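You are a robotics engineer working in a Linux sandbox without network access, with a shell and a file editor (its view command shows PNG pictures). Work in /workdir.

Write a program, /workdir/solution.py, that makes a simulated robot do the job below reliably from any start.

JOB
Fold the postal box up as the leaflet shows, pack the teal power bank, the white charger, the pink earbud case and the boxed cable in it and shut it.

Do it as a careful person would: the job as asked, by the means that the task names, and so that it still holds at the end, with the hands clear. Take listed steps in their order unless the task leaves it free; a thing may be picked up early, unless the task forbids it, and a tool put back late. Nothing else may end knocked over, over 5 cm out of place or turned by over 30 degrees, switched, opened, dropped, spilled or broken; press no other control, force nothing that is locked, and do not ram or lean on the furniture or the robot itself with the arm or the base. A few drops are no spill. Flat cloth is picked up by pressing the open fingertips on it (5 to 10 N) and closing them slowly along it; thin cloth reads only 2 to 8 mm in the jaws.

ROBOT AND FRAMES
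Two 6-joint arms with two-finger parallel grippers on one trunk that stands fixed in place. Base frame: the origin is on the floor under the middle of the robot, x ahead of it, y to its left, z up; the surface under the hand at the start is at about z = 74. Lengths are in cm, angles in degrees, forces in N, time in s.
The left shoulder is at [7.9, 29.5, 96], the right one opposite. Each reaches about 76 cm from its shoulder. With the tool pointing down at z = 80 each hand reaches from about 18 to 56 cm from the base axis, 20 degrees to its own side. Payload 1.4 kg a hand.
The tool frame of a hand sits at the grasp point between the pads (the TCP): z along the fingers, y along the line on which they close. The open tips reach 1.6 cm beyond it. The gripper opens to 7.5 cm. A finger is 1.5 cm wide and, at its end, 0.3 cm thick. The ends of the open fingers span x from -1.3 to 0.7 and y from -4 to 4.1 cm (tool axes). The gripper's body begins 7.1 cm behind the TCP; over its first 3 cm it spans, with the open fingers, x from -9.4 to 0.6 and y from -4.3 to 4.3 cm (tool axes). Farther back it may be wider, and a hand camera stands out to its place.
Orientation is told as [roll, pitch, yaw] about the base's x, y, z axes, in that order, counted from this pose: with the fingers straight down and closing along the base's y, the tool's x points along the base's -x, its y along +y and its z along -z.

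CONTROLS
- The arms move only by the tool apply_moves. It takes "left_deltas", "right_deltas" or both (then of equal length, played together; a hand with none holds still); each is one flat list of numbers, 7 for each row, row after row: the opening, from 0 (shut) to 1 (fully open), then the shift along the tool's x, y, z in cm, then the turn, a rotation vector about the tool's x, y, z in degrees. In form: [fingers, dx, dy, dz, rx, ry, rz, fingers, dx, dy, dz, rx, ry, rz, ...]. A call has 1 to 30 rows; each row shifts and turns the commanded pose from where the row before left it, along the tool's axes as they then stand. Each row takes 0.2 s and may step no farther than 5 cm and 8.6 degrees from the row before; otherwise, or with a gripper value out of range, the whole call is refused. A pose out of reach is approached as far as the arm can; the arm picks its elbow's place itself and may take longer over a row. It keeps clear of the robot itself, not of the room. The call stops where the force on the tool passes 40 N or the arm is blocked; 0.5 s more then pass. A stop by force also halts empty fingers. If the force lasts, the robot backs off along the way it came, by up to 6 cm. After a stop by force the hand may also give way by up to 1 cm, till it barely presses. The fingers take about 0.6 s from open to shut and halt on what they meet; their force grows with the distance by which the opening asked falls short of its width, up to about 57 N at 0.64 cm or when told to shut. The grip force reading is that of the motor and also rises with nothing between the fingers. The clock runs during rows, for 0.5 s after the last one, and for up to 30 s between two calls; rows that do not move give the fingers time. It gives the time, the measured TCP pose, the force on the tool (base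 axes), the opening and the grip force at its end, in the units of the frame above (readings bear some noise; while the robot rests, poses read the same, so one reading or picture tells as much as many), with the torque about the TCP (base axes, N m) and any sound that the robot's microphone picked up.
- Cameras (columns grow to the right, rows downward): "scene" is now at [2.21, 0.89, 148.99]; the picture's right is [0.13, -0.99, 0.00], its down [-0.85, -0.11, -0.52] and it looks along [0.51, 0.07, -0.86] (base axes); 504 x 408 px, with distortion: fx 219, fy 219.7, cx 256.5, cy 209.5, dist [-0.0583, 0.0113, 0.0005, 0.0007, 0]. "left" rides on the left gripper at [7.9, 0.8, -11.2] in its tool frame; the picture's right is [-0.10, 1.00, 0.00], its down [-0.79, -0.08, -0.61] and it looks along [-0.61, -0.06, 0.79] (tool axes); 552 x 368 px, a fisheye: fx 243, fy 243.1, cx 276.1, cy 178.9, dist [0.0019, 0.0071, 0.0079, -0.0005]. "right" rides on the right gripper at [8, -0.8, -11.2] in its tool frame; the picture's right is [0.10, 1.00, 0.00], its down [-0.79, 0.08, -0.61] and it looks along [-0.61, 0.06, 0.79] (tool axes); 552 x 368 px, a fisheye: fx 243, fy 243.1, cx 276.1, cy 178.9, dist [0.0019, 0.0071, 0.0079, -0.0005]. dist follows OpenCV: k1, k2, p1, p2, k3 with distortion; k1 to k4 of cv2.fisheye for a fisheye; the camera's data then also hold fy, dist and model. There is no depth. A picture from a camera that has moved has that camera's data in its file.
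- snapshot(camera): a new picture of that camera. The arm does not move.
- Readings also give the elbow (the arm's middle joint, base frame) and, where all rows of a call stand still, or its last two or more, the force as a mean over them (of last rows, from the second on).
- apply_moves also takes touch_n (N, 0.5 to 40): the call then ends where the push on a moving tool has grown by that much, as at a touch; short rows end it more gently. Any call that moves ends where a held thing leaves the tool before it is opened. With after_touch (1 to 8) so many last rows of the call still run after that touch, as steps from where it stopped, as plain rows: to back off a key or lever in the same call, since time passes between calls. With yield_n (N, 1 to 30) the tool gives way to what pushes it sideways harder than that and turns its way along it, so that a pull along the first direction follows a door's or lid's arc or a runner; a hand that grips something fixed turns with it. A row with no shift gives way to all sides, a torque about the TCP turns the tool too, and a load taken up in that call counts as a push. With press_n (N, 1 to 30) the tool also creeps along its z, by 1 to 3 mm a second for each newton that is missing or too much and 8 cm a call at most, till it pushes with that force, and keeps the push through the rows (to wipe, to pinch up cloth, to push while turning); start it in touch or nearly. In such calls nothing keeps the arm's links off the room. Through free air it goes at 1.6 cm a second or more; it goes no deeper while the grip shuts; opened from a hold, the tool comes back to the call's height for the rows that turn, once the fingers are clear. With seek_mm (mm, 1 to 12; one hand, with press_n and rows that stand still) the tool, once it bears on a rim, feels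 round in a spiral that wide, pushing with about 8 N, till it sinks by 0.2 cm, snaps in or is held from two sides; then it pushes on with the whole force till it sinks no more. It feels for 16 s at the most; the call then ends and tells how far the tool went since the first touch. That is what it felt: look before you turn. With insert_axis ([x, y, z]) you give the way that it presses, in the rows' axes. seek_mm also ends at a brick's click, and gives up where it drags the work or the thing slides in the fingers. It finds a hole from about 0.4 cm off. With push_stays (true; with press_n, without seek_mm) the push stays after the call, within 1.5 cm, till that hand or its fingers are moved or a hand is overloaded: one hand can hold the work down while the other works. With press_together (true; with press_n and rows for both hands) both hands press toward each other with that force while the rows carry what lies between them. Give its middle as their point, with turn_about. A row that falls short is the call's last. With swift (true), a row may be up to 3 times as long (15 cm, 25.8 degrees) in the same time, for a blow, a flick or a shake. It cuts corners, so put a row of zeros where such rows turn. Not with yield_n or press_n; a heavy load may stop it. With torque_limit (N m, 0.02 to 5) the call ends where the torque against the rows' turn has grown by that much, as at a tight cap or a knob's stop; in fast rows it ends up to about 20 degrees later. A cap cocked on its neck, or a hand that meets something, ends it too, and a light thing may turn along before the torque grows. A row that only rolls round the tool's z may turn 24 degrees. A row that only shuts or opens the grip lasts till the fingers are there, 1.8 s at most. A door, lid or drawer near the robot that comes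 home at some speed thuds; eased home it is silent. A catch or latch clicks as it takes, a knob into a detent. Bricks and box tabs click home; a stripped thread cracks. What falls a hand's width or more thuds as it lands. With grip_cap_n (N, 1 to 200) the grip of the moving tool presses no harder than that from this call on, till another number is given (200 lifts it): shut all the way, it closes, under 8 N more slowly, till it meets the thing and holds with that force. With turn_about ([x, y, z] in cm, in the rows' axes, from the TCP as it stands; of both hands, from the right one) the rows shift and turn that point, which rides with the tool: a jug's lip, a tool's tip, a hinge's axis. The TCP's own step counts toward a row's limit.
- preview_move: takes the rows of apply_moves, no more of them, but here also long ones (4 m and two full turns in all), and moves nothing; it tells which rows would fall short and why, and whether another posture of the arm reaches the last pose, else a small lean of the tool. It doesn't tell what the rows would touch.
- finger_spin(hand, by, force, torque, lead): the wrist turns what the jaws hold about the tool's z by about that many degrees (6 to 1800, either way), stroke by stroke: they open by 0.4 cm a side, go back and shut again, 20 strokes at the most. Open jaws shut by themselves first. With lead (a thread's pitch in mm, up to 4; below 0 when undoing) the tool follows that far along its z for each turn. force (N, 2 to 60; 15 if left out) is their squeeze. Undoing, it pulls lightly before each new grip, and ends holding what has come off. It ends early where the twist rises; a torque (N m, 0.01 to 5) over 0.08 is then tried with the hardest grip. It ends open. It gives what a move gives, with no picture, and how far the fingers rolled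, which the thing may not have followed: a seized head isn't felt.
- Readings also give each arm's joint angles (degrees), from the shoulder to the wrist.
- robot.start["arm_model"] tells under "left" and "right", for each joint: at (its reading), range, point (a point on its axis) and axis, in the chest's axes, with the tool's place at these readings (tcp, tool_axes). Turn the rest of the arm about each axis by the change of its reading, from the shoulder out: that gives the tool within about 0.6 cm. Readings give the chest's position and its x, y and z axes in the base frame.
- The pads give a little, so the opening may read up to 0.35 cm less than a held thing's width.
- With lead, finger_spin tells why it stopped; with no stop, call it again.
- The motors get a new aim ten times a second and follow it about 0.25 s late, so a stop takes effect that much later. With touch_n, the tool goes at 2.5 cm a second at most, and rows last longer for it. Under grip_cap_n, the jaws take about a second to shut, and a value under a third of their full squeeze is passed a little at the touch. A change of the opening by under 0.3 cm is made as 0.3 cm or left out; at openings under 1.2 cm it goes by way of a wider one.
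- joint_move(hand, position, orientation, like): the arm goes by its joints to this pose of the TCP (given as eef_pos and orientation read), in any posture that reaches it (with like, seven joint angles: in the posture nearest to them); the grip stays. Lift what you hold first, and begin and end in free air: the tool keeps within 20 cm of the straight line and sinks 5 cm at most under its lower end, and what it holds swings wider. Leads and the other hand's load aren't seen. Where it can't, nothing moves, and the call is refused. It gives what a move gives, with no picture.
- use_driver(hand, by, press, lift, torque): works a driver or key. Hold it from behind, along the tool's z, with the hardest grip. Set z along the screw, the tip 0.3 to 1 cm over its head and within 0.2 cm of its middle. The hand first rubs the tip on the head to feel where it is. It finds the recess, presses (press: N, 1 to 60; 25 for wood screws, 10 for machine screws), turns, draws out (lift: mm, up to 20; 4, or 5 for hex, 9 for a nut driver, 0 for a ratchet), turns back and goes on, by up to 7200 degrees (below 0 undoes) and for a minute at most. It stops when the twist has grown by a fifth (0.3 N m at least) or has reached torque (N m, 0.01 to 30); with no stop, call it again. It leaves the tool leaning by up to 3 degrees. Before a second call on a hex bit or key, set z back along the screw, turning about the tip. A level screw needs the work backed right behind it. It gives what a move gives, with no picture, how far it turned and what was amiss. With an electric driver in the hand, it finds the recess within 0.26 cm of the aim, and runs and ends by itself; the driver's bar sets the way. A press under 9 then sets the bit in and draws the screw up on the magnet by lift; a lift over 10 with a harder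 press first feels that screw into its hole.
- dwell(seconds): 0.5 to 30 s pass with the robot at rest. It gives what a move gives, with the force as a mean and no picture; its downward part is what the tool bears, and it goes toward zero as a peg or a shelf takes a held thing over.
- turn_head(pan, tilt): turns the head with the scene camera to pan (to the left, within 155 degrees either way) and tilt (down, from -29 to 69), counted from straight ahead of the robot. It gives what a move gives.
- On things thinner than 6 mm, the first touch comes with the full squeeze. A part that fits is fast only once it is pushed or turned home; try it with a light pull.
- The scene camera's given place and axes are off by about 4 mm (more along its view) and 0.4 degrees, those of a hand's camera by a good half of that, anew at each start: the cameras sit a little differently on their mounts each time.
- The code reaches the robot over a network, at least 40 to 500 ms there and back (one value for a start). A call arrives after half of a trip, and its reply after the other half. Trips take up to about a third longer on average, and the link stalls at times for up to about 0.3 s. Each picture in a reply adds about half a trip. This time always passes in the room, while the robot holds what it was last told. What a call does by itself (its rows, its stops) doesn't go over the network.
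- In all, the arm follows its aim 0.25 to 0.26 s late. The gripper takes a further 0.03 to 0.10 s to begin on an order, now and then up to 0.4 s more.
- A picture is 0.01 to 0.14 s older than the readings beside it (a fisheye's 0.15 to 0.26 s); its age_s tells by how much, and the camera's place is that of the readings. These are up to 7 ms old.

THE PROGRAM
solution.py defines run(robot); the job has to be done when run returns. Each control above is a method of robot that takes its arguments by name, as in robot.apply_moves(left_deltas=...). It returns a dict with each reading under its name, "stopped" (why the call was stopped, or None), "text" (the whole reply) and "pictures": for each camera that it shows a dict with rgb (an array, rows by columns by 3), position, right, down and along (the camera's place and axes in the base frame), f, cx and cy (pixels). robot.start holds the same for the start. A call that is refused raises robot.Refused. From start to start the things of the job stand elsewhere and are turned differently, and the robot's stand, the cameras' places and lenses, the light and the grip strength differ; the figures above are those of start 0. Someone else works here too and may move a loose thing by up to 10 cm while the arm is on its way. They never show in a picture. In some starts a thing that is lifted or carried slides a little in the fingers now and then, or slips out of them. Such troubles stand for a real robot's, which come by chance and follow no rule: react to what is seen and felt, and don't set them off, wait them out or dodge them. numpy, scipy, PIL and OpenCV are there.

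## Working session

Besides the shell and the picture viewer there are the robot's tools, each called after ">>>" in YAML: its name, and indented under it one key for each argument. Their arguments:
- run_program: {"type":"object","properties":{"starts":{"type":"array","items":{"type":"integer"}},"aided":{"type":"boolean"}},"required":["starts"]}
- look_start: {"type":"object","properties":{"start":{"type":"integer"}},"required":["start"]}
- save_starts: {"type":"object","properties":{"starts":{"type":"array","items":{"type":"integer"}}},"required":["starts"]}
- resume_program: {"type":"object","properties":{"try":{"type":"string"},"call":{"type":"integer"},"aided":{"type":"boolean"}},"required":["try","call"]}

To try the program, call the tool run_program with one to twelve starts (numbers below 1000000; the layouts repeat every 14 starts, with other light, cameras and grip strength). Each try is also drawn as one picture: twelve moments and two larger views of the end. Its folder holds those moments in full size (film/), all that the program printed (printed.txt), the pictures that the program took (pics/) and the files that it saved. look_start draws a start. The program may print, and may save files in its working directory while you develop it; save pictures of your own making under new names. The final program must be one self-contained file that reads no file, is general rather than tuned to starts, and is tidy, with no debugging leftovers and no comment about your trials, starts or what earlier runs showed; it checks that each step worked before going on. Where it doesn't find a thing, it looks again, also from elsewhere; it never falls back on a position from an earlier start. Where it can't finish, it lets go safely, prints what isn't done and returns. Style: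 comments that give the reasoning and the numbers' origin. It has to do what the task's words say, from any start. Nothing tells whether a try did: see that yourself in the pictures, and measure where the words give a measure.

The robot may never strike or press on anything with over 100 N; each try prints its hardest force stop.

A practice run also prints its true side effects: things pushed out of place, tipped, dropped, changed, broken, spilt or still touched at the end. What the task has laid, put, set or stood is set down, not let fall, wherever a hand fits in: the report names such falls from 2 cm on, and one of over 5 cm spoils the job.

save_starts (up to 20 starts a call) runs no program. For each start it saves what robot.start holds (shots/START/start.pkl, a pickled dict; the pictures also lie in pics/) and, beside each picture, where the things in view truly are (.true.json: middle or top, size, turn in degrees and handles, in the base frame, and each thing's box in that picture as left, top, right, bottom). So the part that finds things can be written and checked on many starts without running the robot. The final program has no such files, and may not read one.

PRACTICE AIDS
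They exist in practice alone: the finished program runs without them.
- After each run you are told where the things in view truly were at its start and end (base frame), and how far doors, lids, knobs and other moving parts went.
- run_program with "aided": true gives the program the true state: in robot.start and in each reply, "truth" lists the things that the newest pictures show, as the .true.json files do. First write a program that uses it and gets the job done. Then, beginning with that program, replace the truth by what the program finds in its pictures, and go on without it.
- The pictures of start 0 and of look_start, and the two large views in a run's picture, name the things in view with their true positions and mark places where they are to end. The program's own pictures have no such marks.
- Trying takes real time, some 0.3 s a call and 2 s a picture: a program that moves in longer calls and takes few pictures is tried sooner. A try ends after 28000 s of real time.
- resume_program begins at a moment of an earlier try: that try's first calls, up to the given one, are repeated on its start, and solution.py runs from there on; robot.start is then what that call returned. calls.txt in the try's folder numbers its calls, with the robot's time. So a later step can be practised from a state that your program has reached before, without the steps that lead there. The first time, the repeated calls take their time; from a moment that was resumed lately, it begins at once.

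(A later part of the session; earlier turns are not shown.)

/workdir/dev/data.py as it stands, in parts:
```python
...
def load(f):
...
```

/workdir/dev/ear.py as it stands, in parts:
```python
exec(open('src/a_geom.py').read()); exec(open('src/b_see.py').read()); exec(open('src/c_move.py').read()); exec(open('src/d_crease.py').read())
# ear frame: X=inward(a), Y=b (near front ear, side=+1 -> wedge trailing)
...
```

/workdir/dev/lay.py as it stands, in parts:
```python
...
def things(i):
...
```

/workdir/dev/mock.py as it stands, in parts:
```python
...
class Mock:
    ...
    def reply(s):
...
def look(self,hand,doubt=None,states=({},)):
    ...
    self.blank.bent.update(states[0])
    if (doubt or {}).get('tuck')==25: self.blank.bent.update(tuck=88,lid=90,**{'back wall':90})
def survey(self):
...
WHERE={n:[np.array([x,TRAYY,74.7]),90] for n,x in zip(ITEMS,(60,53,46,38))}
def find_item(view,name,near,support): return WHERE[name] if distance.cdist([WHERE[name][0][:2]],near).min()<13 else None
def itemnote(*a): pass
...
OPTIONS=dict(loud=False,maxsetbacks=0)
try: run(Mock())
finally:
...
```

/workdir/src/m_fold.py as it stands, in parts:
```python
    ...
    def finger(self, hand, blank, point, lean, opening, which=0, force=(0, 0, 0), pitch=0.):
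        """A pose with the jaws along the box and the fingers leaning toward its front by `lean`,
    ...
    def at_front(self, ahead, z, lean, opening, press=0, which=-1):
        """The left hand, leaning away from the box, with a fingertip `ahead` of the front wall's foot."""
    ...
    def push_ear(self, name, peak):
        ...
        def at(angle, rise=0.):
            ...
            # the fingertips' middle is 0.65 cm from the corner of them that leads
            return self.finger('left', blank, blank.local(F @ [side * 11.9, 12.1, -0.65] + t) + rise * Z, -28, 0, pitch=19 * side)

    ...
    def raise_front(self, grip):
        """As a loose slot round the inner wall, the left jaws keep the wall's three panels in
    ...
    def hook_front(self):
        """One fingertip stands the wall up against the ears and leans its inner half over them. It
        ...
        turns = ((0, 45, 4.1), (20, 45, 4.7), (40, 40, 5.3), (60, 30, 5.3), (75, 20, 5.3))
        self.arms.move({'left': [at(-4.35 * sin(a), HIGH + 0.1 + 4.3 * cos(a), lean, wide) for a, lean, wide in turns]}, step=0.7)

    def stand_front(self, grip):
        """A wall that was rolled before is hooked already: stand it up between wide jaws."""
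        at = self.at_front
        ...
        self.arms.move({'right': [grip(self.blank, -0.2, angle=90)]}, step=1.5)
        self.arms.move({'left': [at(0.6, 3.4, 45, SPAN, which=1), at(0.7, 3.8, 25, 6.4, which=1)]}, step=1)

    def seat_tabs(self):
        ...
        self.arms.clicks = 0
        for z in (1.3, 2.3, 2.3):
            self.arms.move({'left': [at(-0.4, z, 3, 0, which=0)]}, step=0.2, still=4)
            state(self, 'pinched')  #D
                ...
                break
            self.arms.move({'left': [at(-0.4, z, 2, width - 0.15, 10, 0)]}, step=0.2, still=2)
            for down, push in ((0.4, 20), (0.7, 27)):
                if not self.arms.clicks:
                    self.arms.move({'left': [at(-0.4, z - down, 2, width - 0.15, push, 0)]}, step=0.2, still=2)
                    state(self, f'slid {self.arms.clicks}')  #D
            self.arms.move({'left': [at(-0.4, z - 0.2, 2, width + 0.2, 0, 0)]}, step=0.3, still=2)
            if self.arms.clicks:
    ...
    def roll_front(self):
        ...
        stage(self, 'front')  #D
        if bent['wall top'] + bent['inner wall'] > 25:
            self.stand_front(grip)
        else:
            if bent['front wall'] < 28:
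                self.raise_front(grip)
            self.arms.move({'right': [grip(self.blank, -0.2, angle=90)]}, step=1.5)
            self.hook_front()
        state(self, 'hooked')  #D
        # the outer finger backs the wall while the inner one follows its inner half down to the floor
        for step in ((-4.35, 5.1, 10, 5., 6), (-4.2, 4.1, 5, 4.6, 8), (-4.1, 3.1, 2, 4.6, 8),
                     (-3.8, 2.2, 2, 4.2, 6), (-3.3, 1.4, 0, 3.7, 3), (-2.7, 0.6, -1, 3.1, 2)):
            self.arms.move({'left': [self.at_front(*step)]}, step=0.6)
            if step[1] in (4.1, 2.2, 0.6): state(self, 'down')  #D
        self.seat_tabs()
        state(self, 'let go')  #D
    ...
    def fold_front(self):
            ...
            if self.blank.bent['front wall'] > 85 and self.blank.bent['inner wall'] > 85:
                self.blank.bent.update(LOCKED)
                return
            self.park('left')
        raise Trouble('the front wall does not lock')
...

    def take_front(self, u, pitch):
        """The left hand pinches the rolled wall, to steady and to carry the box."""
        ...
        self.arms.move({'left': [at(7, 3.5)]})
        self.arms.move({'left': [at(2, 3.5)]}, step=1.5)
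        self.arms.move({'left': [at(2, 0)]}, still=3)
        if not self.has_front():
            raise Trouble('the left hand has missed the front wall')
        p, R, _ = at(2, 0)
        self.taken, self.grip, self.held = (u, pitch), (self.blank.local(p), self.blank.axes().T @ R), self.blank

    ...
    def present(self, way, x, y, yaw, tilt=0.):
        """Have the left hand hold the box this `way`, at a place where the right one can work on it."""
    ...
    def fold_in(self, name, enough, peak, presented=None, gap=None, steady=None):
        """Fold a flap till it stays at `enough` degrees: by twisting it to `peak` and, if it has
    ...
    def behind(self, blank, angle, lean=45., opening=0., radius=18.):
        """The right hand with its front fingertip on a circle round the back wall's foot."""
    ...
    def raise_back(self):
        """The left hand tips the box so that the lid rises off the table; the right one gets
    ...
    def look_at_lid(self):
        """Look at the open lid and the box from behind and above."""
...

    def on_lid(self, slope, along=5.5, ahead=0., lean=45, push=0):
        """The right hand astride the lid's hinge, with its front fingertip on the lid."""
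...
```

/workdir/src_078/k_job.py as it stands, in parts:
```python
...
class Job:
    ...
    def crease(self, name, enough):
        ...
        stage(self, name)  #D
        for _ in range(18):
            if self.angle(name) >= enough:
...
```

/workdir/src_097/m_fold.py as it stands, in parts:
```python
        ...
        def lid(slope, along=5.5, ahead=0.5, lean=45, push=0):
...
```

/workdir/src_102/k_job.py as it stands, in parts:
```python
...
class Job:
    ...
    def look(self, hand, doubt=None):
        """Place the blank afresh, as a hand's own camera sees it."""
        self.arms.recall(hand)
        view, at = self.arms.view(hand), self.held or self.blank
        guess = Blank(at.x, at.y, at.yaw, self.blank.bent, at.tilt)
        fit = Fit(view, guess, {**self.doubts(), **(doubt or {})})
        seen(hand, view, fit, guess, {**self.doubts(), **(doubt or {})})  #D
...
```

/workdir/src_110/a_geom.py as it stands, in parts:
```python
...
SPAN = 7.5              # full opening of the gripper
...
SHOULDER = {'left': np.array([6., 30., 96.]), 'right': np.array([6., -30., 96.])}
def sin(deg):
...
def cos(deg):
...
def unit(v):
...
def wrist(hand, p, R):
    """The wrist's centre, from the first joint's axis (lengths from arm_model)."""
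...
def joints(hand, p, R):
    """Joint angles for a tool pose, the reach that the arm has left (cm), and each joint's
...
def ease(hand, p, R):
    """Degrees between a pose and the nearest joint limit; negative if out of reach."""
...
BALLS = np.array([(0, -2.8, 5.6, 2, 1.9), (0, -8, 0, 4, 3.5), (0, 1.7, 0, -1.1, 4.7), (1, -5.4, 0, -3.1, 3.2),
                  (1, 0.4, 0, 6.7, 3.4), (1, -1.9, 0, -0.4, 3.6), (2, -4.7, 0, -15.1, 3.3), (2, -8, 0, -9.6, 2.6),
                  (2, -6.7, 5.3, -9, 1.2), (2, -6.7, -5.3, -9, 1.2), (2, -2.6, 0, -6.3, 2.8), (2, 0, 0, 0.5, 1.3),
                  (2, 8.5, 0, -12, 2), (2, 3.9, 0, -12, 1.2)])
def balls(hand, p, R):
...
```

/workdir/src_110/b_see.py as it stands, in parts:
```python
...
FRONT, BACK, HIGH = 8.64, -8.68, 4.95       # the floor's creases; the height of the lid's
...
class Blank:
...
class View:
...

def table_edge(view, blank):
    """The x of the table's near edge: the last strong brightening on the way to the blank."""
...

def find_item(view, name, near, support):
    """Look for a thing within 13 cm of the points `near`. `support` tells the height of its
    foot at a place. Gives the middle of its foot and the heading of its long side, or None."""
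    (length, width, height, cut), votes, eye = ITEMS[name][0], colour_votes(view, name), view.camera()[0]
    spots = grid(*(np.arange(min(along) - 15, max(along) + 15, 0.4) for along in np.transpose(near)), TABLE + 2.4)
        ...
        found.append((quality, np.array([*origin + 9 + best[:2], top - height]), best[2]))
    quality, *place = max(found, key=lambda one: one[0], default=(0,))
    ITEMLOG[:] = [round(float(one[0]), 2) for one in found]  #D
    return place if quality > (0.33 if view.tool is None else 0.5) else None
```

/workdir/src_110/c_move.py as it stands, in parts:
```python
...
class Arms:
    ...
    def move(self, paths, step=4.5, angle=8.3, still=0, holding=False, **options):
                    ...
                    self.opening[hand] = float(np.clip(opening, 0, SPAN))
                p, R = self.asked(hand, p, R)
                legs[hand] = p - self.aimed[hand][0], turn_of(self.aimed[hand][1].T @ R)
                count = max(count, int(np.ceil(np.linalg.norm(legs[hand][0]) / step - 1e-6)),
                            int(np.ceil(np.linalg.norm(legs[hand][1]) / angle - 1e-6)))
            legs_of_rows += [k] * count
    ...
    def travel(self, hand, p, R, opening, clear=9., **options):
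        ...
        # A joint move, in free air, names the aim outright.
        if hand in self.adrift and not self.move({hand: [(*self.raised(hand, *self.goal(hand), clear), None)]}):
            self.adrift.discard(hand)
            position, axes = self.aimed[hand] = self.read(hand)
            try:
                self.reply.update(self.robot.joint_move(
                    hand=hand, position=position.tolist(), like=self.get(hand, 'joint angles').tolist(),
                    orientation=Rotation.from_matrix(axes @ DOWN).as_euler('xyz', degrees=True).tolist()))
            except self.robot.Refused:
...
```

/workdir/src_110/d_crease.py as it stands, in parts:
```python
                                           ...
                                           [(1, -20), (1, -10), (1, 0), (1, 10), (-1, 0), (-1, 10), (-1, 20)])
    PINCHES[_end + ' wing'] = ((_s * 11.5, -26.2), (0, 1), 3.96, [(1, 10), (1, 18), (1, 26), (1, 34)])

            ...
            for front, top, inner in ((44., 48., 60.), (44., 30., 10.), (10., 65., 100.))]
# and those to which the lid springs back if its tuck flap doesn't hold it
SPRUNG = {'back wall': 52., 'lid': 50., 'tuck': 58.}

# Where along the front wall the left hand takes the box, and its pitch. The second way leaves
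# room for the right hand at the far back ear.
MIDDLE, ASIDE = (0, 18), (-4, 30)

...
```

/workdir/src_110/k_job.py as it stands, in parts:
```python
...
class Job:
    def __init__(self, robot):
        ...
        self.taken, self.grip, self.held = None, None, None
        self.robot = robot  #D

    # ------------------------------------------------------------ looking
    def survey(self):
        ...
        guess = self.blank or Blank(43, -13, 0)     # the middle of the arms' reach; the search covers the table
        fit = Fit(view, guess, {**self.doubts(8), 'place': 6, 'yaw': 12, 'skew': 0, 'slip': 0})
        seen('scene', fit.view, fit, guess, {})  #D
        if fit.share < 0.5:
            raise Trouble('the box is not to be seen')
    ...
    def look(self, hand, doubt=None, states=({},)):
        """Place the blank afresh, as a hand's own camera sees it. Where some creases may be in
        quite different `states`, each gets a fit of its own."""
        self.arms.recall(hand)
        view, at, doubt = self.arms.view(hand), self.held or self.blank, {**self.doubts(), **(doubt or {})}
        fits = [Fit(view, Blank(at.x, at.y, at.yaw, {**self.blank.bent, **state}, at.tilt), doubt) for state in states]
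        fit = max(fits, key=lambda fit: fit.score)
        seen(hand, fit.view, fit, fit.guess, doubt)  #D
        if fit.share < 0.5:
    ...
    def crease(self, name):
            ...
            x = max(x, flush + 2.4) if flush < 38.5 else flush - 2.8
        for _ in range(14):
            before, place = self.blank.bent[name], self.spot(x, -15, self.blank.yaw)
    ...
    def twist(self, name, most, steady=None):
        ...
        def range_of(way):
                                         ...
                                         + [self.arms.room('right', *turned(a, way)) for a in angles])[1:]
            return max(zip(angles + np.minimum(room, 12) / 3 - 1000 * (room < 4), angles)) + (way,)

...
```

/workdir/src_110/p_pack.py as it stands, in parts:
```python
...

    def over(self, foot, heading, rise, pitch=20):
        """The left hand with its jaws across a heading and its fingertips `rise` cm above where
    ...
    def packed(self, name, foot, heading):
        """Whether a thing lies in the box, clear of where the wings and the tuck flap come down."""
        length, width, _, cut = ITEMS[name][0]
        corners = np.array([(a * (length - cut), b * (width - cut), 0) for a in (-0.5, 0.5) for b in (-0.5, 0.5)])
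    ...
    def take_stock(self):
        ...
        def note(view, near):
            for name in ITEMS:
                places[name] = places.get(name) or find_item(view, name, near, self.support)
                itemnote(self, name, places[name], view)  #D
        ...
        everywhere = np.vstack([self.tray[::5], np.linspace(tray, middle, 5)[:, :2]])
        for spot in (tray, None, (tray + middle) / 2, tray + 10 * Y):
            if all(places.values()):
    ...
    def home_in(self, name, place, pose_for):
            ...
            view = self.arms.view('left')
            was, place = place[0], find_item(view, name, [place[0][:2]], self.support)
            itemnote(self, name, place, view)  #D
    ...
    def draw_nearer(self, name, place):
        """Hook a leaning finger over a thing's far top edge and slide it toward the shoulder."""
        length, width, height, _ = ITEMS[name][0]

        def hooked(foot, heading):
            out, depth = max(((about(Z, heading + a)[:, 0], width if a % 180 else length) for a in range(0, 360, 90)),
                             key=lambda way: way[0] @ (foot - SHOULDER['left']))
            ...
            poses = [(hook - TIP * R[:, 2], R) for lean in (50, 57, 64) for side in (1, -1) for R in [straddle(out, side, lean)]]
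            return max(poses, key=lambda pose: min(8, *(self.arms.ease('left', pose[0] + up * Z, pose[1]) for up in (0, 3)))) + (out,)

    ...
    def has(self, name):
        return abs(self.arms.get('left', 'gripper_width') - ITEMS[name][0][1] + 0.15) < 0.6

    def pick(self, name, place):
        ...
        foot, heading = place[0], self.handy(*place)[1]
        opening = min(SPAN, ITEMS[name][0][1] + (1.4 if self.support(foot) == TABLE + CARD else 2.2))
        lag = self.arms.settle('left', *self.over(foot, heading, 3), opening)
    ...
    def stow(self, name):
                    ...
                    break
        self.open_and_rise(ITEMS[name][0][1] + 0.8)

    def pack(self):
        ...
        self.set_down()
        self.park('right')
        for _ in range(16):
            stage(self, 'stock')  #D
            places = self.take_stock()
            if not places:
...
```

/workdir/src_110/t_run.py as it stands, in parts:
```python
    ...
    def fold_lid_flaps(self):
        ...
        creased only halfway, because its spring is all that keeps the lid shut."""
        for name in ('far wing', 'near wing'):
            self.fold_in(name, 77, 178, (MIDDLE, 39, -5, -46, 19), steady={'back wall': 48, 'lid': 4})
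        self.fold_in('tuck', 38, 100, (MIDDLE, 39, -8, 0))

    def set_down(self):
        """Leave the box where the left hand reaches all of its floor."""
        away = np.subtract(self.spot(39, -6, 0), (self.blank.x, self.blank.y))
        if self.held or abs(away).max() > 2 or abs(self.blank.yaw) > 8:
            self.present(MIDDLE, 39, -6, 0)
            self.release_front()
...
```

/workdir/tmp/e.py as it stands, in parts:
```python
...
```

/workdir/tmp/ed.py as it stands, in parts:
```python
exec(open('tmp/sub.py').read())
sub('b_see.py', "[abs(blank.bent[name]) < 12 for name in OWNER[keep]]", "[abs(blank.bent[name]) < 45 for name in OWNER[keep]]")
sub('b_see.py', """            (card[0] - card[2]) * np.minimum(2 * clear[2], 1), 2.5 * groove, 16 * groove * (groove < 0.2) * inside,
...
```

```bash
cd /workdir && cat > tmp/ed1.py <<'EOF'
exec(open('/workdir/tmp/sub.py').read())
# ---- ears, front
sub('m_fold.py', "+ rise * Z, -28, 0, pitch=19 * side)", "+ rise * Z, -38, 0, pitch=19 * side)")
sub('m_fold.py', """        self.arms.move({'left': [at(0.6, 3.4, 45, SPAN, which=1), at(0.7, 3.8, 25, 6.4, which=1)]}, step=1)
""", """        self.arms.move({'left': [at(0, 3, 45, SPAN, which=1), at(0, 3, 45, 4.2, which=1), at(-2.4, 5.4, 35, 3.3, 3)]}, step=0.7)
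""")
sub('m_fold.py', """        for z in (1.3, 2.3, 2.3):
            self.arms.move({'left': [at(-0.4, z, 3, 0, which=0)]}, step=0.2, still=4)""", """        for z, lean in ((1.3, 2), (2.3, -3), (2.3, 2), (2.3, -5)):
            self.arms.move({'left': [at(-0.4, z, lean + 1, 0, which=0)]}, step=0.2, still=4)""")
sub('m_fold.py', "[at(-0.4, z, 2, width - 0.15, 10, 0)]", "[at(-0.4, z, lean, width - 0.15, 10, 0)]")
sub('m_fold.py', "[at(-0.4, z - down, 2, width - 0.15, push, 0)]", "[at(-0.4, z - down, lean, width - 0.15, push, 0)]")
sub('m_fold.py', "[at(-0.4, z - 0.2, 2, width + 0.2, 0, 0)]", "[at(-0.4, z - 0.2, lean, width + 0.2, 0, 0)]")
sub('m_fold.py', """        if bent['wall top'] + bent['inner wall'] > 25:
            self.stand_front(grip)
        else:
            if bent['front wall'] < 28:
                self.raise_front(grip)
            self.arms.move({'right': [grip(self.blank, -0.2, angle=90)]}, step=1.5)
            self.hook_front()
        state(self, 'hooked')  #D
        # the outer finger backs the wall while the inner one follows its inner half down to the floor
        for step in ((-4.35, 5.1, 10, 5., 6), (-4.2, 4.1, 5, 4.6, 8), (-4.1, 3.1, 2, 4.6, 8),
                     (-3.8, 2.2, 2, 4.2, 6), (-3.3, 1.4, 0, 3.7, 3), (-2.7, 0.6, -1, 3.1, 2)):
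            self.arms.move({'left': [self.at_front(*step)]}, step=0.6)
            if step[1] in (4.1, 2.2, 0.6): state(self, 'down')  #D
""", """        self.states = [{}, LOCKED, *UNLOCKED]
        if bent['wall top'] + bent['inner wall'] > 70:
            self.stand_front(grip)
        else:
            if bent['front wall'] < 28:
                self.raise_front(grip)
            self.arms.move({'right': [grip(self.blank, -0.2, angle=90)]}, step=1.5)
            self.hook_front()
        state(self, 'hooked')  #D
        # The inner finger now bears close to the creases, where an ear can't act as a fulcrum,
        # and follows the inner half down while the outer finger backs the wall.
        for step in ((-1.8, 4., 8, 2.3, 8), (-1.65, 2.6, 2, 2.1, 4), (-1.5, 1.3, 0, 1.9, 2)):
            self.arms.move({'left': [self.at_front(*step)]}, step=0.6)
            state(self, 'down')  #D
""")
sub('m_fold.py', """wide) for a, lean, wide in turns]}, step=0.7)
""", """wide) for a, lean, wide in turns]}, step=0.7)
        for step in ((-4.35, 5.1, 10, 5., 6), (-4.2, 4.1, 5, 4.6, 8), (-4.1, 3.1, 2, 4.6, 8), (-3.8, 2.2, 2, 4.2, 6)):
            self.arms.move({'left': [at(*step)]}, step=0.6)
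""")
sub('m_fold.py', """                self.blank.bent.update(LOCKED)
                return""", """                self.blank.bent.update(LOCKED)
                self.states = [{}]
                return""")
# ---- carrying
sub('m_fold.py', "def take_front(self, u, pitch):", "def take_front(self, u, pitch, height):")
sub('m_fold.py', """        self.arms.move({'left': [at(2, 3.5)]}, step=1.5)
        self.arms.move({'left': [at(2, 0)]}, still=3)""", """        self.arms.move({'left': [at(height, 3.5)]}, step=1.5)
        self.arms.move({'left': [at(height, 0)]}, still=3)""")
sub('m_fold.py', """        p, R, _ = at(2, 0)
        self.taken, self.grip, self.held = (u, pitch),""", """        p, R, _ = at(height, 0)
        self.taken, self.grip, self.held = (u, pitch, height),""")
sub('d_crease.py', """# Where along the front wall the left hand takes the box, and its pitch. The second way leaves
# room for the right hand at the far back ear.
MIDDLE, ASIDE = (0, 18), (-4, 30)""", """# Where along the front wall the left hand takes the box, its pitch, and its fingertips' height.
# The second way leaves room for the right hand at the far back ear, the third for packed things.
MIDDLE, ASIDE, SHALLOW = (0, 18, 2), (-4, 30, 2), (0, 18, 3)""")
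sub('d_crease.py', """# and those to which the lid springs back if its tuck flap doesn't hold it
SPRUNG = {'back wall': 52., 'lid': 50., 'tuck': 58.}""", """# those of the shut lid, and those to which it springs back if its tuck flap doesn't hold it
SHUT = {'back wall': 88., 'lid': 92., 'tuck': 86.}
SPRUNG = [{'back wall': 52., 'lid': 52., 'tuck': 52.}, {'back wall': 50., 'lid': 22., 'tuck': 52.}]""")
sub('t_run.py', """        if self.held or abs(away).max() > 2 or abs(self.blank.yaw) > 8:
            self.present(MIDDLE, 39, -6, 0)""", """        if self.held or abs(away).max() > 2.2 or abs(self.blank.yaw) > 6:
            self.present(self.taken or SHALLOW, 39, -6, 0)""")
# ---- wings
sub('d_crease.py', "((_s * 11.5, -26.2), (0, 1), 3.96, [(1, 10), (1, 18), (1, 26), (1, 34)])", "((_s * 11.8, -26.6), (0, 1), 3.96, [(1, 10), (1, 18), (1, 26)])")
sub('k_job.py', "return max(zip(angles + np.minimum(room, 12) / 3 - 1000 * (room < 4), angles)) + (way,)",
 """# the more the fingers lean, the later the inner one is caught between a wing and the lid
            return max(zip(angles + np.minimum(room, 12) / 3 + way[1] / 6 * ('wing' in name) - 1000 * (room < 5), angles)) + (way,)""")
sub('t_run.py', """        for name in ('far wing', 'near wing'):
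            self.fold_in(name, 77, 178, (MIDDLE, 39, -5, -46, 19), steady={'back wall': 48, 'lid': 4})
""", """        for name in ('far wing', 'near wing'):
            self.fold_in(name, 77, 176, (MIDDLE, 39, -5, -46, 14), steady=TAUT)
            if self.blank.bent[name] < 86:
                self.present(MIDDLE, 39, -5, -46, 14)
                self.twist(name, 180, TAUT)
                brief(f"{self.blank.bent[name]:.0f}/{tell(name)}")  #D
""")
sub('d_crease.py', "# those of the shut lid,", "# those at which the lid is held while a wing is twisted\nTAUT = {'back wall': 48., 'lid': 4.}\n# those of the shut lid,")
sub('k_job.py', "for _ in range(14):", "for _ in range(18):")
# ---- survey with states
sub('k_job.py', """        self.robot = robot  #D
""", """        self.states = [{}]      # those in which the creases may be found if the step in hand is broken off
        self.shapes = {}        # of the things, as they were last seen to lie
        self.robot = robot  #D
""")
sub('k_job.py', """        fit = Fit(view, guess, {**self.doubts(8), 'place': 6, 'yaw': 12, 'skew': 0, 'slip': 0})
        seen('scene', fit.view, fit, guess, {})  #D
""", """        fit = best_fit(view, guess, {**self.doubts(8), 'place': 6, 'yaw': 12, 'skew': 0, 'slip': 0}, self.states)
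        seen('scene', fit.view, fit, fit.guess, {})  #D
""")
sub('k_job.py', """        \"\"\"Place the blank afresh, as a hand's own camera sees it. Where some creases may be in
        quite different `states`, each gets a fit of its own.\"\"\"
        self.arms.recall(hand)
        view, at, doubt = self.arms.view(hand), self.held or self.blank, {**self.doubts(), **(doubt or {})}
        fits = [Fit(view, Blank(at.x, at.y, at.yaw, {**self.blank.bent, **state}, at.tilt), doubt) for state in states]
        fit = max(fits, key=lambda fit: fit.score)
""", """        \"\"\"Place the blank afresh, as a hand's own camera sees it.\"\"\"
        self.arms.recall(hand)
        at, doubt = self.held or self.blank, {**self.doubts(), **(doubt or {})}
        fit = best_fit(self.arms.view(hand), Blank(at.x, at.y, at.yaw, self.blank.bent, at.tilt), doubt, states)
""")
sub('b_see.py', """def table_edge(view, blank):""", """def best_fit(view, guess, doubt, states):
    \"\"\"Where some creases may be in quite different `states`, each gets a fit of its own.\"\"\"
    guesses = [Blank(guess.x, guess.y, guess.yaw, {**guess.bent, **state}, guess.tilt) for state in states]
    return max((Fit(view, one, doubt) for one in guesses), key=lambda fit: fit.score)


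def table_edge(view, blank):""")
# ---- shut
s = open('/workdir/src/m_fold.py').read()
s = s[:s.index("    def on_lid(self")] + '''    def ajar(self):
        """The lid's slope over the box."""
        return 180 - self.blank.bent['back wall'] - self.blank.bent['lid']

    def on_lid(self, slope, push=0., brace=0.):
        """The right hand's open jaws astride the lid's hinge, one fingertip on the lid. From a slope
        of 35 degrees down the other one is on the back wall, 3.4 cm up, and keeps it upright."""
        along, lean, ahead = (np.interp(slope, [0, 35], ends) for ends in ((7.15, 6.35), (13, 45), (0.5, 0.2)))
        point = [0, BACK + ahead + along * cos(slope) - 0.14 * sin(slope), HIGH + along * sin(slope) + 0.14]
        return self.finger('right', self.blank, point, lean, SPAN, 1, (0, brace, -push), np.interp(slope, [30, 70], [0, 20]))

    def swing_lid(self):
        """The right hand swings the lid over, against the left one as a stop."""
        blank = self.blank
        self.arms.travel('left', *self.finger('left', blank, [0, 12, 9], -35, SPAN))
        self.align()
        self.arms.move({'left': [self.finger('left', blank, point, -55, 0) for point in ([0, 12, 5], [0, 9.4, 3])]}, step=2)
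        if blank.bent['lid'] < 32:
            low = np.clip(self.slope() - 20, 5, 60)
            arc = [self.behind(blank, a, np.interp(a, [30, 60], [55, 45]), SPAN * (a > 50)) for a in np.linspace(low, 100, 9)]
            arc = [self.behind(blank, low, 55, radius=27), *arc, self.on_lid(72), self.on_lid(55)]
        else:
            # A lid that was shut before would come down while the back wall still leans, with its
            # wings on the ears. So it is pushed right beside its hinge till the wall stands.
            arc = [self.behind(blank, a, 55, 3.3, radius) for a, radius in ((35, 11), (50, 6.4), (70, 6.4), (90, 6.4), (106, 6.4))]
            arc += [self.finger('right', blank, [0, BACK, 3.4], 55, SPAN, -1, pitch=20)]
        self.arms.travel('right', *arc[0], self.clearance())
        self.arms.move({'right': arc[1:] + [self.on_lid(37)]}, step=1.5)
        lidstate(self, 'over')  #D
        self.arms.move({'left': [self.finger('left', blank, point, lean, 0) for point, lean in (([0, 13, 4], -55), ([0, 15, 9], -35))]}, step=2)

    def tuck_in(self):
        """The left hand's shut fingers, whose backs taper by 12 degrees, make an upright paddle
        just above the front wall. It presses the tuck flap flat against the lid's end, so that the
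        flap hangs straight down and enters behind the wall when the right hand lowers the lid."""
        def paddle(v, push=0., lag=0.):
            p, R, _ = self.finger('left', self.blank, [0, v + 0.3, 6.1], -15, 0, force=(0, -push, 0), pitch=16)
            return p + lag, R, 0

        sag = self.arms.settle('right', *self.on_lid(18)) * Z
        self.arms.move({'left': [paddle(13)]}, step=2)
        self.blank.bent.update({'back wall': 90., 'lid': 72., 'tuck': 52.})
        self.align({'back wall': 3, 'lid': 8, 'tuck': 14})
        lidstate(self, 'low')  #D
        if self.ajar() > 34:
            raise Trouble('the lid does not come down')
        lag = self.arms.settle('left', *paddle(12))
        # the lid rises at first, so that the flap's edge needn't slide on the paddle
        for slope, v, push in ((18, 10, 0), (21, 8.3, 2), (23, 6.4, 3.5), (17, 6.9, 3.5), (12, 7.3, 3), (7, 7.6, 1)):
            p, R, opening = self.on_lid(slope, 3 * (slope < 20) * (push > 0), 0.7 * push)
            self.arms.move({'left': [paddle(v, push, lag)], 'right': [(p + sag, R, opening)]}, step=0.5, still=2 * (slope == 23))
            lidstate(self, slope)  #D
        self.arms.move({'left': [paddle(11, 0, lag)]}, step=0.8)

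    def check_lid(self):
        """Measure how far the lid stands open."""
        self.arms.move({'left': [self.finger('left', self.blank, [0, 16, 9], -35, opening) for opening in (0, SPAN)[self.arms.opening['left'] > 1:]]}, step=2)
        self.blank.bent.update({'back wall': 88., 'lid': 86., 'tuck': 80.})
        self.look('left', {'back wall': 4, 'lid': 14, 'tuck': 25})
        lidstate(self, 'check')  #D
        brief(f"ajar {self.ajar():.0f}/{tell('back wall', 'lid', 'tuck')}")  #D
        return self.ajar()

    def shut(self):
        """The lid has no catch. It is shut if it stays down when the finger on it is lifted."""
        stage(self, 'shut')  #D
        if self.ajar() > 20:
            self.set_down()
            self.park('left')
            self.look_at_lid()
            if self.slope() < 20:
                self.raise_back()
                self.set_down()
                self.look_at_lid()
            self.states = [{}, SHUT, *SPRUNG]
            self.swing_lid()
        else:
            self.arms.travel('left', *self.finger('left', self.blank, [0, 16, 9], -35, SPAN))
            self.arms.travel('right', *self.on_lid(60))
            self.arms.move({'right': [self.on_lid(37)]}, step=1.5)
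        for _ in range(5):
            if self.ajar() > 10:
                self.tuck_in()
            self.arms.move({'right': [self.on_lid(4), self.on_lid(-2, 15)]}, step=0.4, still=3)
            lidstate(self, 'pressed')  #D
            self.arms.move({'right': [self.on_lid(2), self.on_lid(20)]}, step=0.8)
            if self.check_lid() < 3.5:
                break
        self.arms.move({'right': [self.on_lid(37), self.on_lid(70), self.behind(self.blank, 75, 45, SPAN, 14)]}, step=1.5)
        if self.check_lid() > 3.5:
            raise Trouble('the lid does not stay shut')
'''
open('/workdir/src/m_fold.py','w').write(s)
# ---- arms guard
sub('c_move.py', """                p, R = self.asked(hand, p, R)
                legs[hand]""", """                p, R = self.asked(hand, p, R)
                # stretched right out, the elbow could flip over
                p = p - max(0., 0.3 - joints(hand, p, R)[1]) * unit(wrist(hand, p, R))
                legs[hand]""")
sub('c_move.py', """        if hand in self.adrift and not self.move({hand: [(*self.raised(hand, *self.goal(hand), clear), None)]}):
            self.adrift.discard(hand)
            position, axes = self.aimed[hand] = self.read(hand)
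            try:
                self.reply.update(self.robot.joint_move(
                    hand=hand, position=position.tolist(), like=self.get(hand, 'joint angles').tolist(),
""", """        if hand in self.adrift and (not self.move({hand: [(*self.raised(hand, *self.goal(hand), clear), None)]})
                                    or self.get(hand, 'joint angles')[3] < 14):
            self.adrift.discard(hand)
            position, axes = self.aimed[hand] = self.read(hand)
            like = self.get(hand, 'joint angles')
            like[3] = max(like[3], 40)      # with the elbow bent the usual way
            try:
                self.reply.update(self.robot.joint_move(
                    hand=hand, position=position.tolist(), like=like.tolist(),
""")
EOF
python tmp/ed1.py; ls runs/110_start34/i*.pkl | wc -l; ls dev; grep -n "item" runs/110_start34/detail.txt | cut -c1-150 | tail -50
```

```text
48
body.py
cam.py
crop.py
data.py
dims.py
e_front.py
e_preview.py
e_twohand.py
ear.py
kin.py
l_sweep.py
lay.py
lib0.py
lib1.py
lib2.py
mock.py
off.py
reach1.py
rect.py
refit.py
rv.py
selfc.pkl
selfc.py
sheet.py
showi.py
stiff.py
tsee.py
tv.py
186:   item teal  [0.87, 0.87] [42.3 -9.9 74.3] 0 [42.9, -9.9, 75.3] 180 
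187:   item white [0.36] NO [47.7, 10.0, 75.8] -45 90
188:   item pink  [] NO [52.5, 14.5, 75.7] 95 
189:   item boxed [] NO [76.2, 16.8, 75.6] 95 
190:   item white [0.36, -0.58, -0.42] NO [47.7, 10.0, 75.8] -45 90
191:   item pink  [0.88] [53.7 14.8 74.7] -87 [52.5, 14.5, 75.7] 95 
192:   item boxed [0.95, 0.95] [78.8 16.7 74.7] 94 [76.2, 16.8, 75.6] 95 
193:   item white [-0.05, -0.0, 0.25] NO [47.7, 10.0, 75.8] -45 90
194:   item white [0.21, -0.23, -0.24] NO [47.7, 10.0, 75.8] -45 90
195:   item white [0.29, 0.2, 0.2] NO [47.7, 10.0, 75.8] -45 90
196:   item pink  [0.78] [52.5 15.7 74.7] -88 [52.5, 14.5, 75.7] 95 
197:   item pink  [0.81] [52.5 15.7 74.7] 97 [52.5, 14.5, 75.7] 95 
201:   item teal  [0.87, 0.86] [42.1 -9.9 74.3] -1 [42.8, -9.8, 75.3] 179 
202:   item white [0.27] NO [47.7, 10.0, 75.8] -45 90
203:   item pink  [0.82] [35.1 -2.3 74.3] -6 [36.1, -2.6, 75.3] 178 
204:   item boxed [] NO [76.2, 16.8, 75.6] 95 
205:   item white [0.36, -0.6, -0.49] NO [47.7, 10.0, 75.8] -45 90
206:   item boxed [0.85] [77.7 17.3 74.7] 95 [76.2, 16.8, 75.6] 95 
207:   item white [-0.09, -0.06, 0.25] NO [47.7, 10.0, 75.8] -45 90
208:   item white [0.22, -0.24, -0.26] NO [47.7, 10.0, 75.8] -45 90
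209:   item white [0.21, 0.19, 0.19] NO [47.7, 10.0, 75.8] -45 90
210:   item boxed [0.65] [77.2 18.3 74.7] 100 [76.2, 16.8, 75.6] 95 
213:   item teal  [0.85, 0.86] [42.3 -9.8 74.3] -1 [42.8, -9.8, 75.3] 179 
214:   item white [0.35] NO [47.7, 10.0, 75.8] -45 90
215:   item pink  [0.79] [35.2 -2.2 74.3] 175 [36.1, -2.6, 75.3] 178 
216:   item boxed [] NO [61.6, 14.3, 75.6] 96 
217:   item white [0.38, -0.57, -0.54] NO [47.7, 10.0, 75.8] -45 90
218:   item boxed [0.88] [62.3 15.1 74.7] 96 [61.6, 14.3, 75.6] 96 
219:   item white [-0.06, -0.06, 0.2] NO [47.7, 10.0, 75.8] -45 90
220:   item white [0.21, -0.12, -0.27] NO [47.7, 10.0, 75.8] -45 90
221:   item white [0.23, 0.25, 0.25] NO [47.7, 10.0, 75.8] -45 90
222:   item boxed [0.74, 0.71] [61.1 14.5 74.7] 97 [61.6, 14.3, 75.6] 96 
223:   item boxed [0.84, 0.83] [61.  14.4 74.7] 97 [61.6, 14.3, 75.6] 96 
226:   item teal  [0.88, 0.87] [42.3 -9.8 74.3] -1 [42.8, -9.8, 75.3] 179 
227:   item white [0.4] NO [46.5, 9.9, 75.8] 6 90
228:   item pink  [0.8] [35.3 -2.2 74.3] -5 [36.1, -2.6, 75.3] 178 
229:   item boxed [] NO [50.7, 13.3, 75.6] 96 
230:   item white [0.24, -0.6, -0.5] NO [46.5, 9.9, 75.8] 6 90
231:   item boxed [0.87] [51.3 14.1 74.7] 95 [50.7, 13.3, 75.6] 96 
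232:   item white [-0.06, -0.02, 0.18] NO [46.5, 9.9, 75.8] 6 90
233:   item white [0.23, -0.19, -0.25] NO [46.5, 9.9, 75.8] 6 90
234:   item white [0.26, 0.25, 0.28] NO [46.5, 9.9, 75.8] 6 90
235:   item boxed [0.87] [50.6 14.4 74.7] 96 [50.7, 13.3, 75.6] 96 
239:   item teal  [0.87, 0.87] [42.4 -9.7 74.3] -1 [42.8, -9.8, 75.3] 179 
240:   item white [0.3] NO [46.5, 9.9, 75.8] 6 90
241:   item pink  [0.83] [35.4 -2.2 74.3] -6 [36.1, -2.6, 75.3] 178 
242:   item boxed [0.96] [43.2 -3.  74.3] -2 [43.6, -3.3, 75.2] 179 
243:   item white [0.46, -0.68, -0.52] NO [46.5, 9.9, 75.8] 6 90
244:   item white [-0.08, -0.0, 0.43] [76.9  2.2 74. ] 6 [46.5, 9.9, 75.8] 6 90
246:   item white [-0.11, 0.15] NO [46.5, 9.9, 75.8] 6 90
```

```bash
cd /workdir && cat > tmp/ed2.py <<'EOF'
exec(open('/workdir/tmp/sub.py').read())
sub('b_see.py', '''def find_item(view, name, near, support):
    """Look for a thing within 13 cm of the points `near`. `support` tells the height of its
    foot at a place. Gives the middle of its foot and the heading of its long side, or None."""
    (length, width, height, cut), votes, eye = ITEMS[name][0], colour_votes(view, name), view.camera()[0]''',
'''def find_item(view, name, shape, near, support):
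    """Look for a thing within 13 cm of the points `near`. `support` tells the height of its foot at
    a place. Gives how well it fits (up to 1), the middle of its foot and the heading of its long side."""
    (length, width, height, cut), votes, eye = shape, colour_votes(view, name), view.camera()[0]''')
sub('b_see.py', '''    quality, *place = max(found, key=lambda one: one[0], default=(0,))
    ITEMLOG[:] = [round(float(one[0]), 2) for one in found]  #D
    return place if quality > (0.33 if view.tool is None else 0.5) else None''', '''    return max(found, key=lambda one: one[0], default=(0,))''')
sub('p_pack.py', '''    def over(self, foot''', '''    def find(self, view, name, near):
        """A thing's place and heading, or None. One that has slipped from the fingers may stand
        on its side; the narrow ones fit under the lid that way too."""
        length, width, height, _ = shape = ITEMS[name][0]
        quality, *place = find_item(view, name, shape, near, self.support)
        ITEMLOG[:] = [round(float(quality), 2)]  #D
        if 0 < quality < 0.7 and width < 4.5:
            better, *other = find_item(view, name, (length, height, width, 0.), near, self.support)
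            ITEMLOG.append(round(float(better), 2))  #D
            if better > quality + 0.1:
                quality, place, shape = better, other, (length, height, width, 0.)
        if quality < (0.33 if view.tool is None else 0.5):
            return None
        self.shapes[name] = shape
        return place

    def over(self, foot''')
sub('p_pack.py', "length, width, _, cut = ITEMS[name][0]", "length, width, _, cut = self.shapes[name]")
sub('p_pack.py', "places.get(name) or find_item(view, name, near, self.support)", "places.get(name) or self.find(view, name, near)")
sub('p_pack.py', "(tray, None, (tray + middle) / 2, tray + 10 * Y)", "(tray, (tray + middle) / 2, tray + 10 * Y, None)")
sub('p_pack.py', "find_item(view, name, [place[0][:2]], self.support)", "self.find(view, name, [place[0][:2]])")
sub('p_pack.py', '''        length, width, height, _ = ITEMS[name][0]

        def hooked(foot, heading):
''', '''        def room(p, R):
            # the gripper's body rides low, so it has to pass the box as the thing comes nearer
            way = [p + 3 * Z, p, p + 8 * unit((SHOULDER['left'] - p) * [1, 1, 0])]
            apart = distance.cdist(self.blank.rims()[0], np.vstack([balls('left', q, R) for q in way])) - np.tile(BALLS[:, 4], 3)
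            return min(8, *(self.arms.ease('left', q, R) for q in way)) + 2 * min(apart.min() - 1, 0)

        def hooked(foot, heading):
            length, width, height, _ = self.shapes[name]
''')
sub('p_pack.py', "return max(poses, key=lambda pose: min(8, *(self.arms.ease('left', pose[0] + up * Z, pose[1]) for up in (0, 3)))) + (out,)",
 "return max(poses, key=lambda pose: room(*pose)) + (out,)")
sub('p_pack.py', "- ITEMS[name][0][1] + 0.15)", "- self.shapes[name][1] + 0.15)")
sub('p_pack.py', "min(SPAN, ITEMS[name][0][1] + (", "min(SPAN, self.shapes[name][1] + (")
sub('p_pack.py', "self.open_and_rise(ITEMS[name][0][1] + 0.8)", "self.open_and_rise(self.shapes[name][1] + 0.8)")
sub('p_pack.py', '''        self.set_down()
        self.park('right')
        for _ in range(16):
''', '''        self.park('right')
        for _ in range(16):
            self.set_down()
''')
EOF
python tmp/ed2.py
cat > tmp/ti.py <<'EOF'
exec(open('/workdir/dev/off.py').read())
import pickle,sys
for f in sorted(glob.glob(sys.argv[1])):
    d=pickle.load(open(f,'rb')); pic={**d['picture'],'rgb':cv2.imdecode(d['picture']['rgb'],1)}
    v=View(pic,[],d['limbs'],d['tool'],d['opening'],d['skew'],d['slip'],d['mount'])
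    t=d['truth'].get('white charger')
    if not t: continue
    c=np.array(t['centre']); sup=74.+(0.7 if abs(c[2]-75.7)<.05 or c[2]>76.2 else .27 if c[2]<75.5 else 0)
    L,W,H,cut=ITEMS['white charger'][0]
    r=[find_item(v,'white charger',s,[c[:2]],lambda p:sup) for s in ((L,W,H,cut),(L,H,W,0))]
    if r[0][0]>0: print(f[-17:],d['tool'] is not None,c,round(t['yaw']+90),t['tilt'],*[f"{q[0]:.2f} {(q[1]-c)[:2]} {q[2]%180:.0f}" for q in r])
EOF
python tmp/ti.py 'runs/110_start34/i*.pkl'; python tmp/ti.py 'runs/110_start39/i*.pkl' | head -20
```

```text
_start34/i068.pkl True [60.8 15.6 75.7] 95 0 0.16 [ 0.8 -1.6] 87 0.07 [ 0.4 -2.5] 95
_start34/i069.pkl True [60.8 15.6 75.7] 95 0 0.92 [ 2.3 -1.5] 94 0.75 [ 2.1 -0.5] 77
_start34/i070.pkl True [60.8 15.6 75.7] 95 0 0.59 [-0.6  0.4] 101 0.53 [-0.9  0.6] 91
_start34/i071.pkl True [60.8 15.6 75.7] 95 0 0.58 [0.  0.3] 101 0.48 [-0.5  0.8] 95
_start34/i074.pkl True [60.8 15.6 75.7] 95 0 0.17 [ 0.8 -1.9] 86 0.07 [ 0.3 -2.9] 94
_start34/i075.pkl True [60.8 15.6 75.7] 95 0 0.80 [ 1.1 -0.3] 94 0.63 [0.9 0.5] 77
_start34/i076.pkl True [60.8 15.6 75.7] 95 0 0.78 [-0.5 -0.8] 97 0.62 [-1.   0.1] 87
_start34/i077.pkl True [60.8 15.6 75.7] 95 0 0.68 [-0.3 -0.8] 97 0.60 [-0.8 -0.3] 95
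_start34/i079.pkl True [50.5 14.6 75.7] 95 0 0.29 [-1.1 -1.1] 99 0.19 [-2.2 -1.9] 101
_start34/i080.pkl True [50.5 14.6 75.7] 95 0 0.74 [ 0.3 -0.1] 93 0.71 [0.6 0.7] 100
_start34/i081.pkl True [50.5 14.6 75.7] 95 0 0.73 [-0.1  0.1] 94 0.55 [-0.2  1.5] 109
_start34/i084.pkl True [47.7 10.  75.8] -45 90 0.41 [ 0.3 -1.5] 82 0.49 [ 0.7 -0.2] 92
_start34/i086.pkl True [47.7 10.  75.8] -45 90 0.26 [ 0.2 -0.4] 101 0.74 [-0.1  0.1] 94
_start34/i087.pkl True [47.7 10.  75.8] -45 90 0.03 [ 0.4 -1.7] 117 0.05 [0.5 0.5] 95
_start34/i092.pkl True [47.7 10.  75.8] -45 90 0.42 [ 0.7 -2.1] 83 0.54 [ 1.1 -0.8] 93
_start34/i093.pkl False [47.7 10.  75.8] -45 90 0.01 [1.9 0.4] 86 0.09 [1.2 0.1] 94
_start34/i094.pkl True [47.7 10.  75.8] -45 90 0.26 [ 0.2 -0.6] 101 0.74 [-0.1  0. ] 93
_start34/i096.pkl True [47.7 10.  75.8] -45 90 0.13 [-0.5 -1.5] 78 0.18 [-0.2  0.3] 82
_start34/i101.pkl True [47.7 10.  75.8] -45 90 0.41 [ 0.4 -1.7] 81 0.52 [ 0.8 -0.4] 93
_start34/i103.pkl True [47.7 10.  75.8] -45 90 0.25 [ 0.  -0.6] 102 0.74 [-0.2  0. ] 93
_start34/i108.pkl True [47.7 10.  75.8] -45 90 0.39 [ 0.2 -1.3] 81 0.50 [0.6 0.1] 94
_start34/i110.pkl True [47.7 10.  75.8] -45 90 0.24 [ 0.3 -0.5] 101 0.73 [-0.1  0.1] 94
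_start34/i116.pkl True [46.5  9.9 75.8] 6 90 0.34 [-15.6  -2.3] 91 0.36 [ 0.5 -0.1] 90
_start34/i118.pkl True [46.5  9.9 75.8] 6 90 0.27 [-0.2 -0.9] 79 0.78 [-0.2 -0.1] 94
_start34/i120.pkl True [46.5  9.9 75.8] 6 90 0.10 [-16.5   1.1] 0 0.11 [-1.4 -1.3] 72
_start34/i124.pkl True [46.5  9.9 75.8] 6 90 0.47 [ 0.2 -1.3] 80 0.54 [ 0.8 -0.1] 93
_start39/i064.pkl True [60.8  9.4 75.7] 268 0 0.59 [0.2 1.1] 91 0.59 [-0.1  1.5] 80
_start39/i065.pkl True [60.8  9.4 75.7] 268 0 0.42 [-0.  1.] 90 0.23 [-1.   1.8] 100
_start39/i069.pkl True [60.8  9.4 75.7] 268 0 0.60 [0.2 1.1] 91 0.60 [-0.   1.5] 80
_start39/i070.pkl True [60.8  9.4 75.7] 268 0 0.49 [0.1 1. ] 92 0.43 [-0.3  1.8] 87
_start39/i074.pkl True [60.8  9.4 75.7] 268 0 0.59 [0.2 1. ] 90 0.59 [0.  1.4] 80
_start39/i075.pkl True [60.8  9.4 75.7] 268 0 0.62 [0.3 0.6] 90 0.48 [-0.1  1.1] 89
_start39/i077.pkl True [48.3  9.9 75.7] 268 0 0.46 [0.5 0.1] 81 0.34 [-0.4 -0.6] 84
_start39/i078.pkl True [48.3  9.9 75.7] 268 0 0.60 [0.4 1.4] 84 0.61 [0.7 1.9] 94
_start39/i079.pkl True [48.3  9.9 75.7] 268 0 0.58 [0.3 1.1] 86 0.41 [0.5 2.3] 99
_start39/i082.pkl True [ 32.8 -13.9  75.3] -79 0 0.56 [0.2 0.5] 100 0.72 [-0.1  0.6] 100
_start39/i083.pkl True [ 32.8 -13.9  75.3] -79 0 0.16 [0.9 1.9] 2 0.08 [2.  2.6] 174
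_start39/i086.pkl True [ 32.8 -13.9  75.3] -79 0 0.55 [0.1 0.5] 99 0.70 [-0.1  0.6] 99
_start39/i087.pkl True [ 32.8 -13.9  75.3] -79 0 0.12 [0.9 1.9] 4 0.06 [1.7 2.4] 177
_start39/i091.pkl True [ 32.8 -13.9  75.3] -79 0 0.54 [0.2 0.4] 101 0.68 [-0.1  0.5] 100
```

```bash
cd /workdir && python - <<'EOF'
exec(open('/workdir/tmp/sub.py').read())
sub('p_pack.py', "if 0 < quality < 0.7 and width < 4.5:", "if 0 < quality < 0.5 and width < 4.5:")
s=open('dev/mock.py').read()
s=s.replace("def find_item(view,name,near,support): return WHERE[name] if distance.cdist([WHERE[name][0][:2]],near).min()<13 else None","def find(self,view,name,near):\n    self.shapes[name]=ITEMS[name][0]; return WHERE[name] if distance.cdist([WHERE[name][0][:2]],near).min()<13 else None\nJob.find=find")
s=s.replace("    if (doubt or {}).get('tuck')==25:","    if 'wing' in ''.join(doubt or {}) and 20 in doubt.values(): self.blank.bent[list(doubt)[0]]=84\n    if (doubt or {}).get('tuck')==25:")
s=s.replace("try: run(Mock())","""if os.environ.get('SHUT'):
    x,y,yaw,b,l=map(float,os.environ['SHUT'].split(','))
    def survey(self):
        self.park('left','right'); self.blank=Blank(x,y,yaw); self.blank.bent.update({**LOCKED,'back wall':b,'lid':l,'tuck':52,'near wing':87,'far wing':87,'near back ear':88,'far back ear':88}); self.edge=EDGE
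    Job.survey=survey; Job.set_down=lambda s:None; OPTIONS['first']='shut'
try: run(Mock())""")
open('dev/mock.py','w').write(s)
EOF
M=8 python dev/mock.py 21.5 20; for s in 39,-6,0,35,7 39,-6,0,52,52 37,-8,5,35,7 41,-8,-5,35,7 41,-4,5,52,52 37,-8,-5,52,52 39,-6,0,88,92; do echo "-- $s"; SHUT=$s M=12 python dev/mock.py 21.5 20 | tail -n +3; done
```

```text
79/? 79/? p 72/?,? 72/?,? clicks 8 90/?,?,? 53/? 88/? 53/? 88/? 35,7/?,? 84/? 84/? 84/? 84/? 53/? boxe in pink in whit in teal hook teal in ajar 0/?,?,? ajar 0/?,?,? calls 271 time 546
The box is folded, packed and shut.
far back ear left take_front:1453<present (8, 'gap')
far back ear left take_front:1454<present (8, 'gap')
far back ear left carry:1480<present (8, 'gap')
near back ear right park:1068<present (5, 'gap')
back right raise_back:1531<fold_back (7, 'ease')
back right look_at_lid:1547<raise_back (7, 'ease')
far wing right twist:1212<fold_in (7, 'ease')
near wing right twist:1212<fold_in (8, 'ease')
tuck right park:1068<present (7, 'ease')
-- 39,-6,0,35,7
shut right look_at_lid:1547<shut (9,)
shut right swing_lid:1581<shut (9,)
-- 39,-6,0,52,52
shut left park:1068<shut (9,)
shut right look_at_lid:1547<shut (9,)
shut right swing_lid:1581<shut (9,)
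-- 37,-8,5,35,7
shut right look_at_lid:1547<shut (9,)
shut right swing_lid:1581<shut (9,)
-- 41,-8,-5,35,7
shut right look_at_lid:1547<shut (9,)
shut right swing_lid:1581<shut (8, 'ease')
-- 41,-4,5,52,52
shut left park:1068<shut (9,)
shut right look_at_lid:1547<shut (7, 'ease')
shut right swing_lid:1581<shut (7, 'ease')
-- 37,-8,-5,52,52
shut left park:1068<shut (9,)
shut right look_at_lid:1547<shut (8, 'ease')
shut right swing_lid:1581<shut (6, 'gap')
shut right swing_lid:1582<shut (6, 'gap')
-- 39,-6,0,88,92Traceback (most recent call last):
  File "/workdir/dev/mock.py", line 57, in <module>
    try: run(Mock())
         ~~~^^^^^^^^
  File "<string>", line 1890, in run
  File "<string>", line 1641, in shut
  File "<string>", line 1611, in check_lid
TypeError: slice indices must be integers or None or have an __index__ method
```

```bash
cd /workdir && python - <<'EOF'
exec(open('/workdir/tmp/sub.py').read())
sub('m_fold.py', "        self.arms.move({'left': [self.finger('left', self.blank, [0, 16, 9], -35, opening) for opening in (0, SPAN)[self.arms.opening['left'] > 1:]]}, step=2)\n",
"        p, R, _ = self.finger('left', self.blank, [0, 16, 9], -35, 0)\n        self.arms.move({'left': [(p, R, None), (p, R, SPAN)]}, step=2)\n")
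EOF
SHUT=39,-6,0,88,92 M=9 python dev/mock.py 21.5 20; M=5 python dev/mock.py 32 10 | tail -n +2; ./mk.sh tmp/e.py; python -m pyflakes solution.py 2>&1 | head; cp -r src src_111
```

```text
ajar 0/?,?,? ajar 0/?,?,? calls 12 time 28
The box is folded, packed and shut.
The box is folded, packed and shut.
python3.13: No module named pyflakes
```

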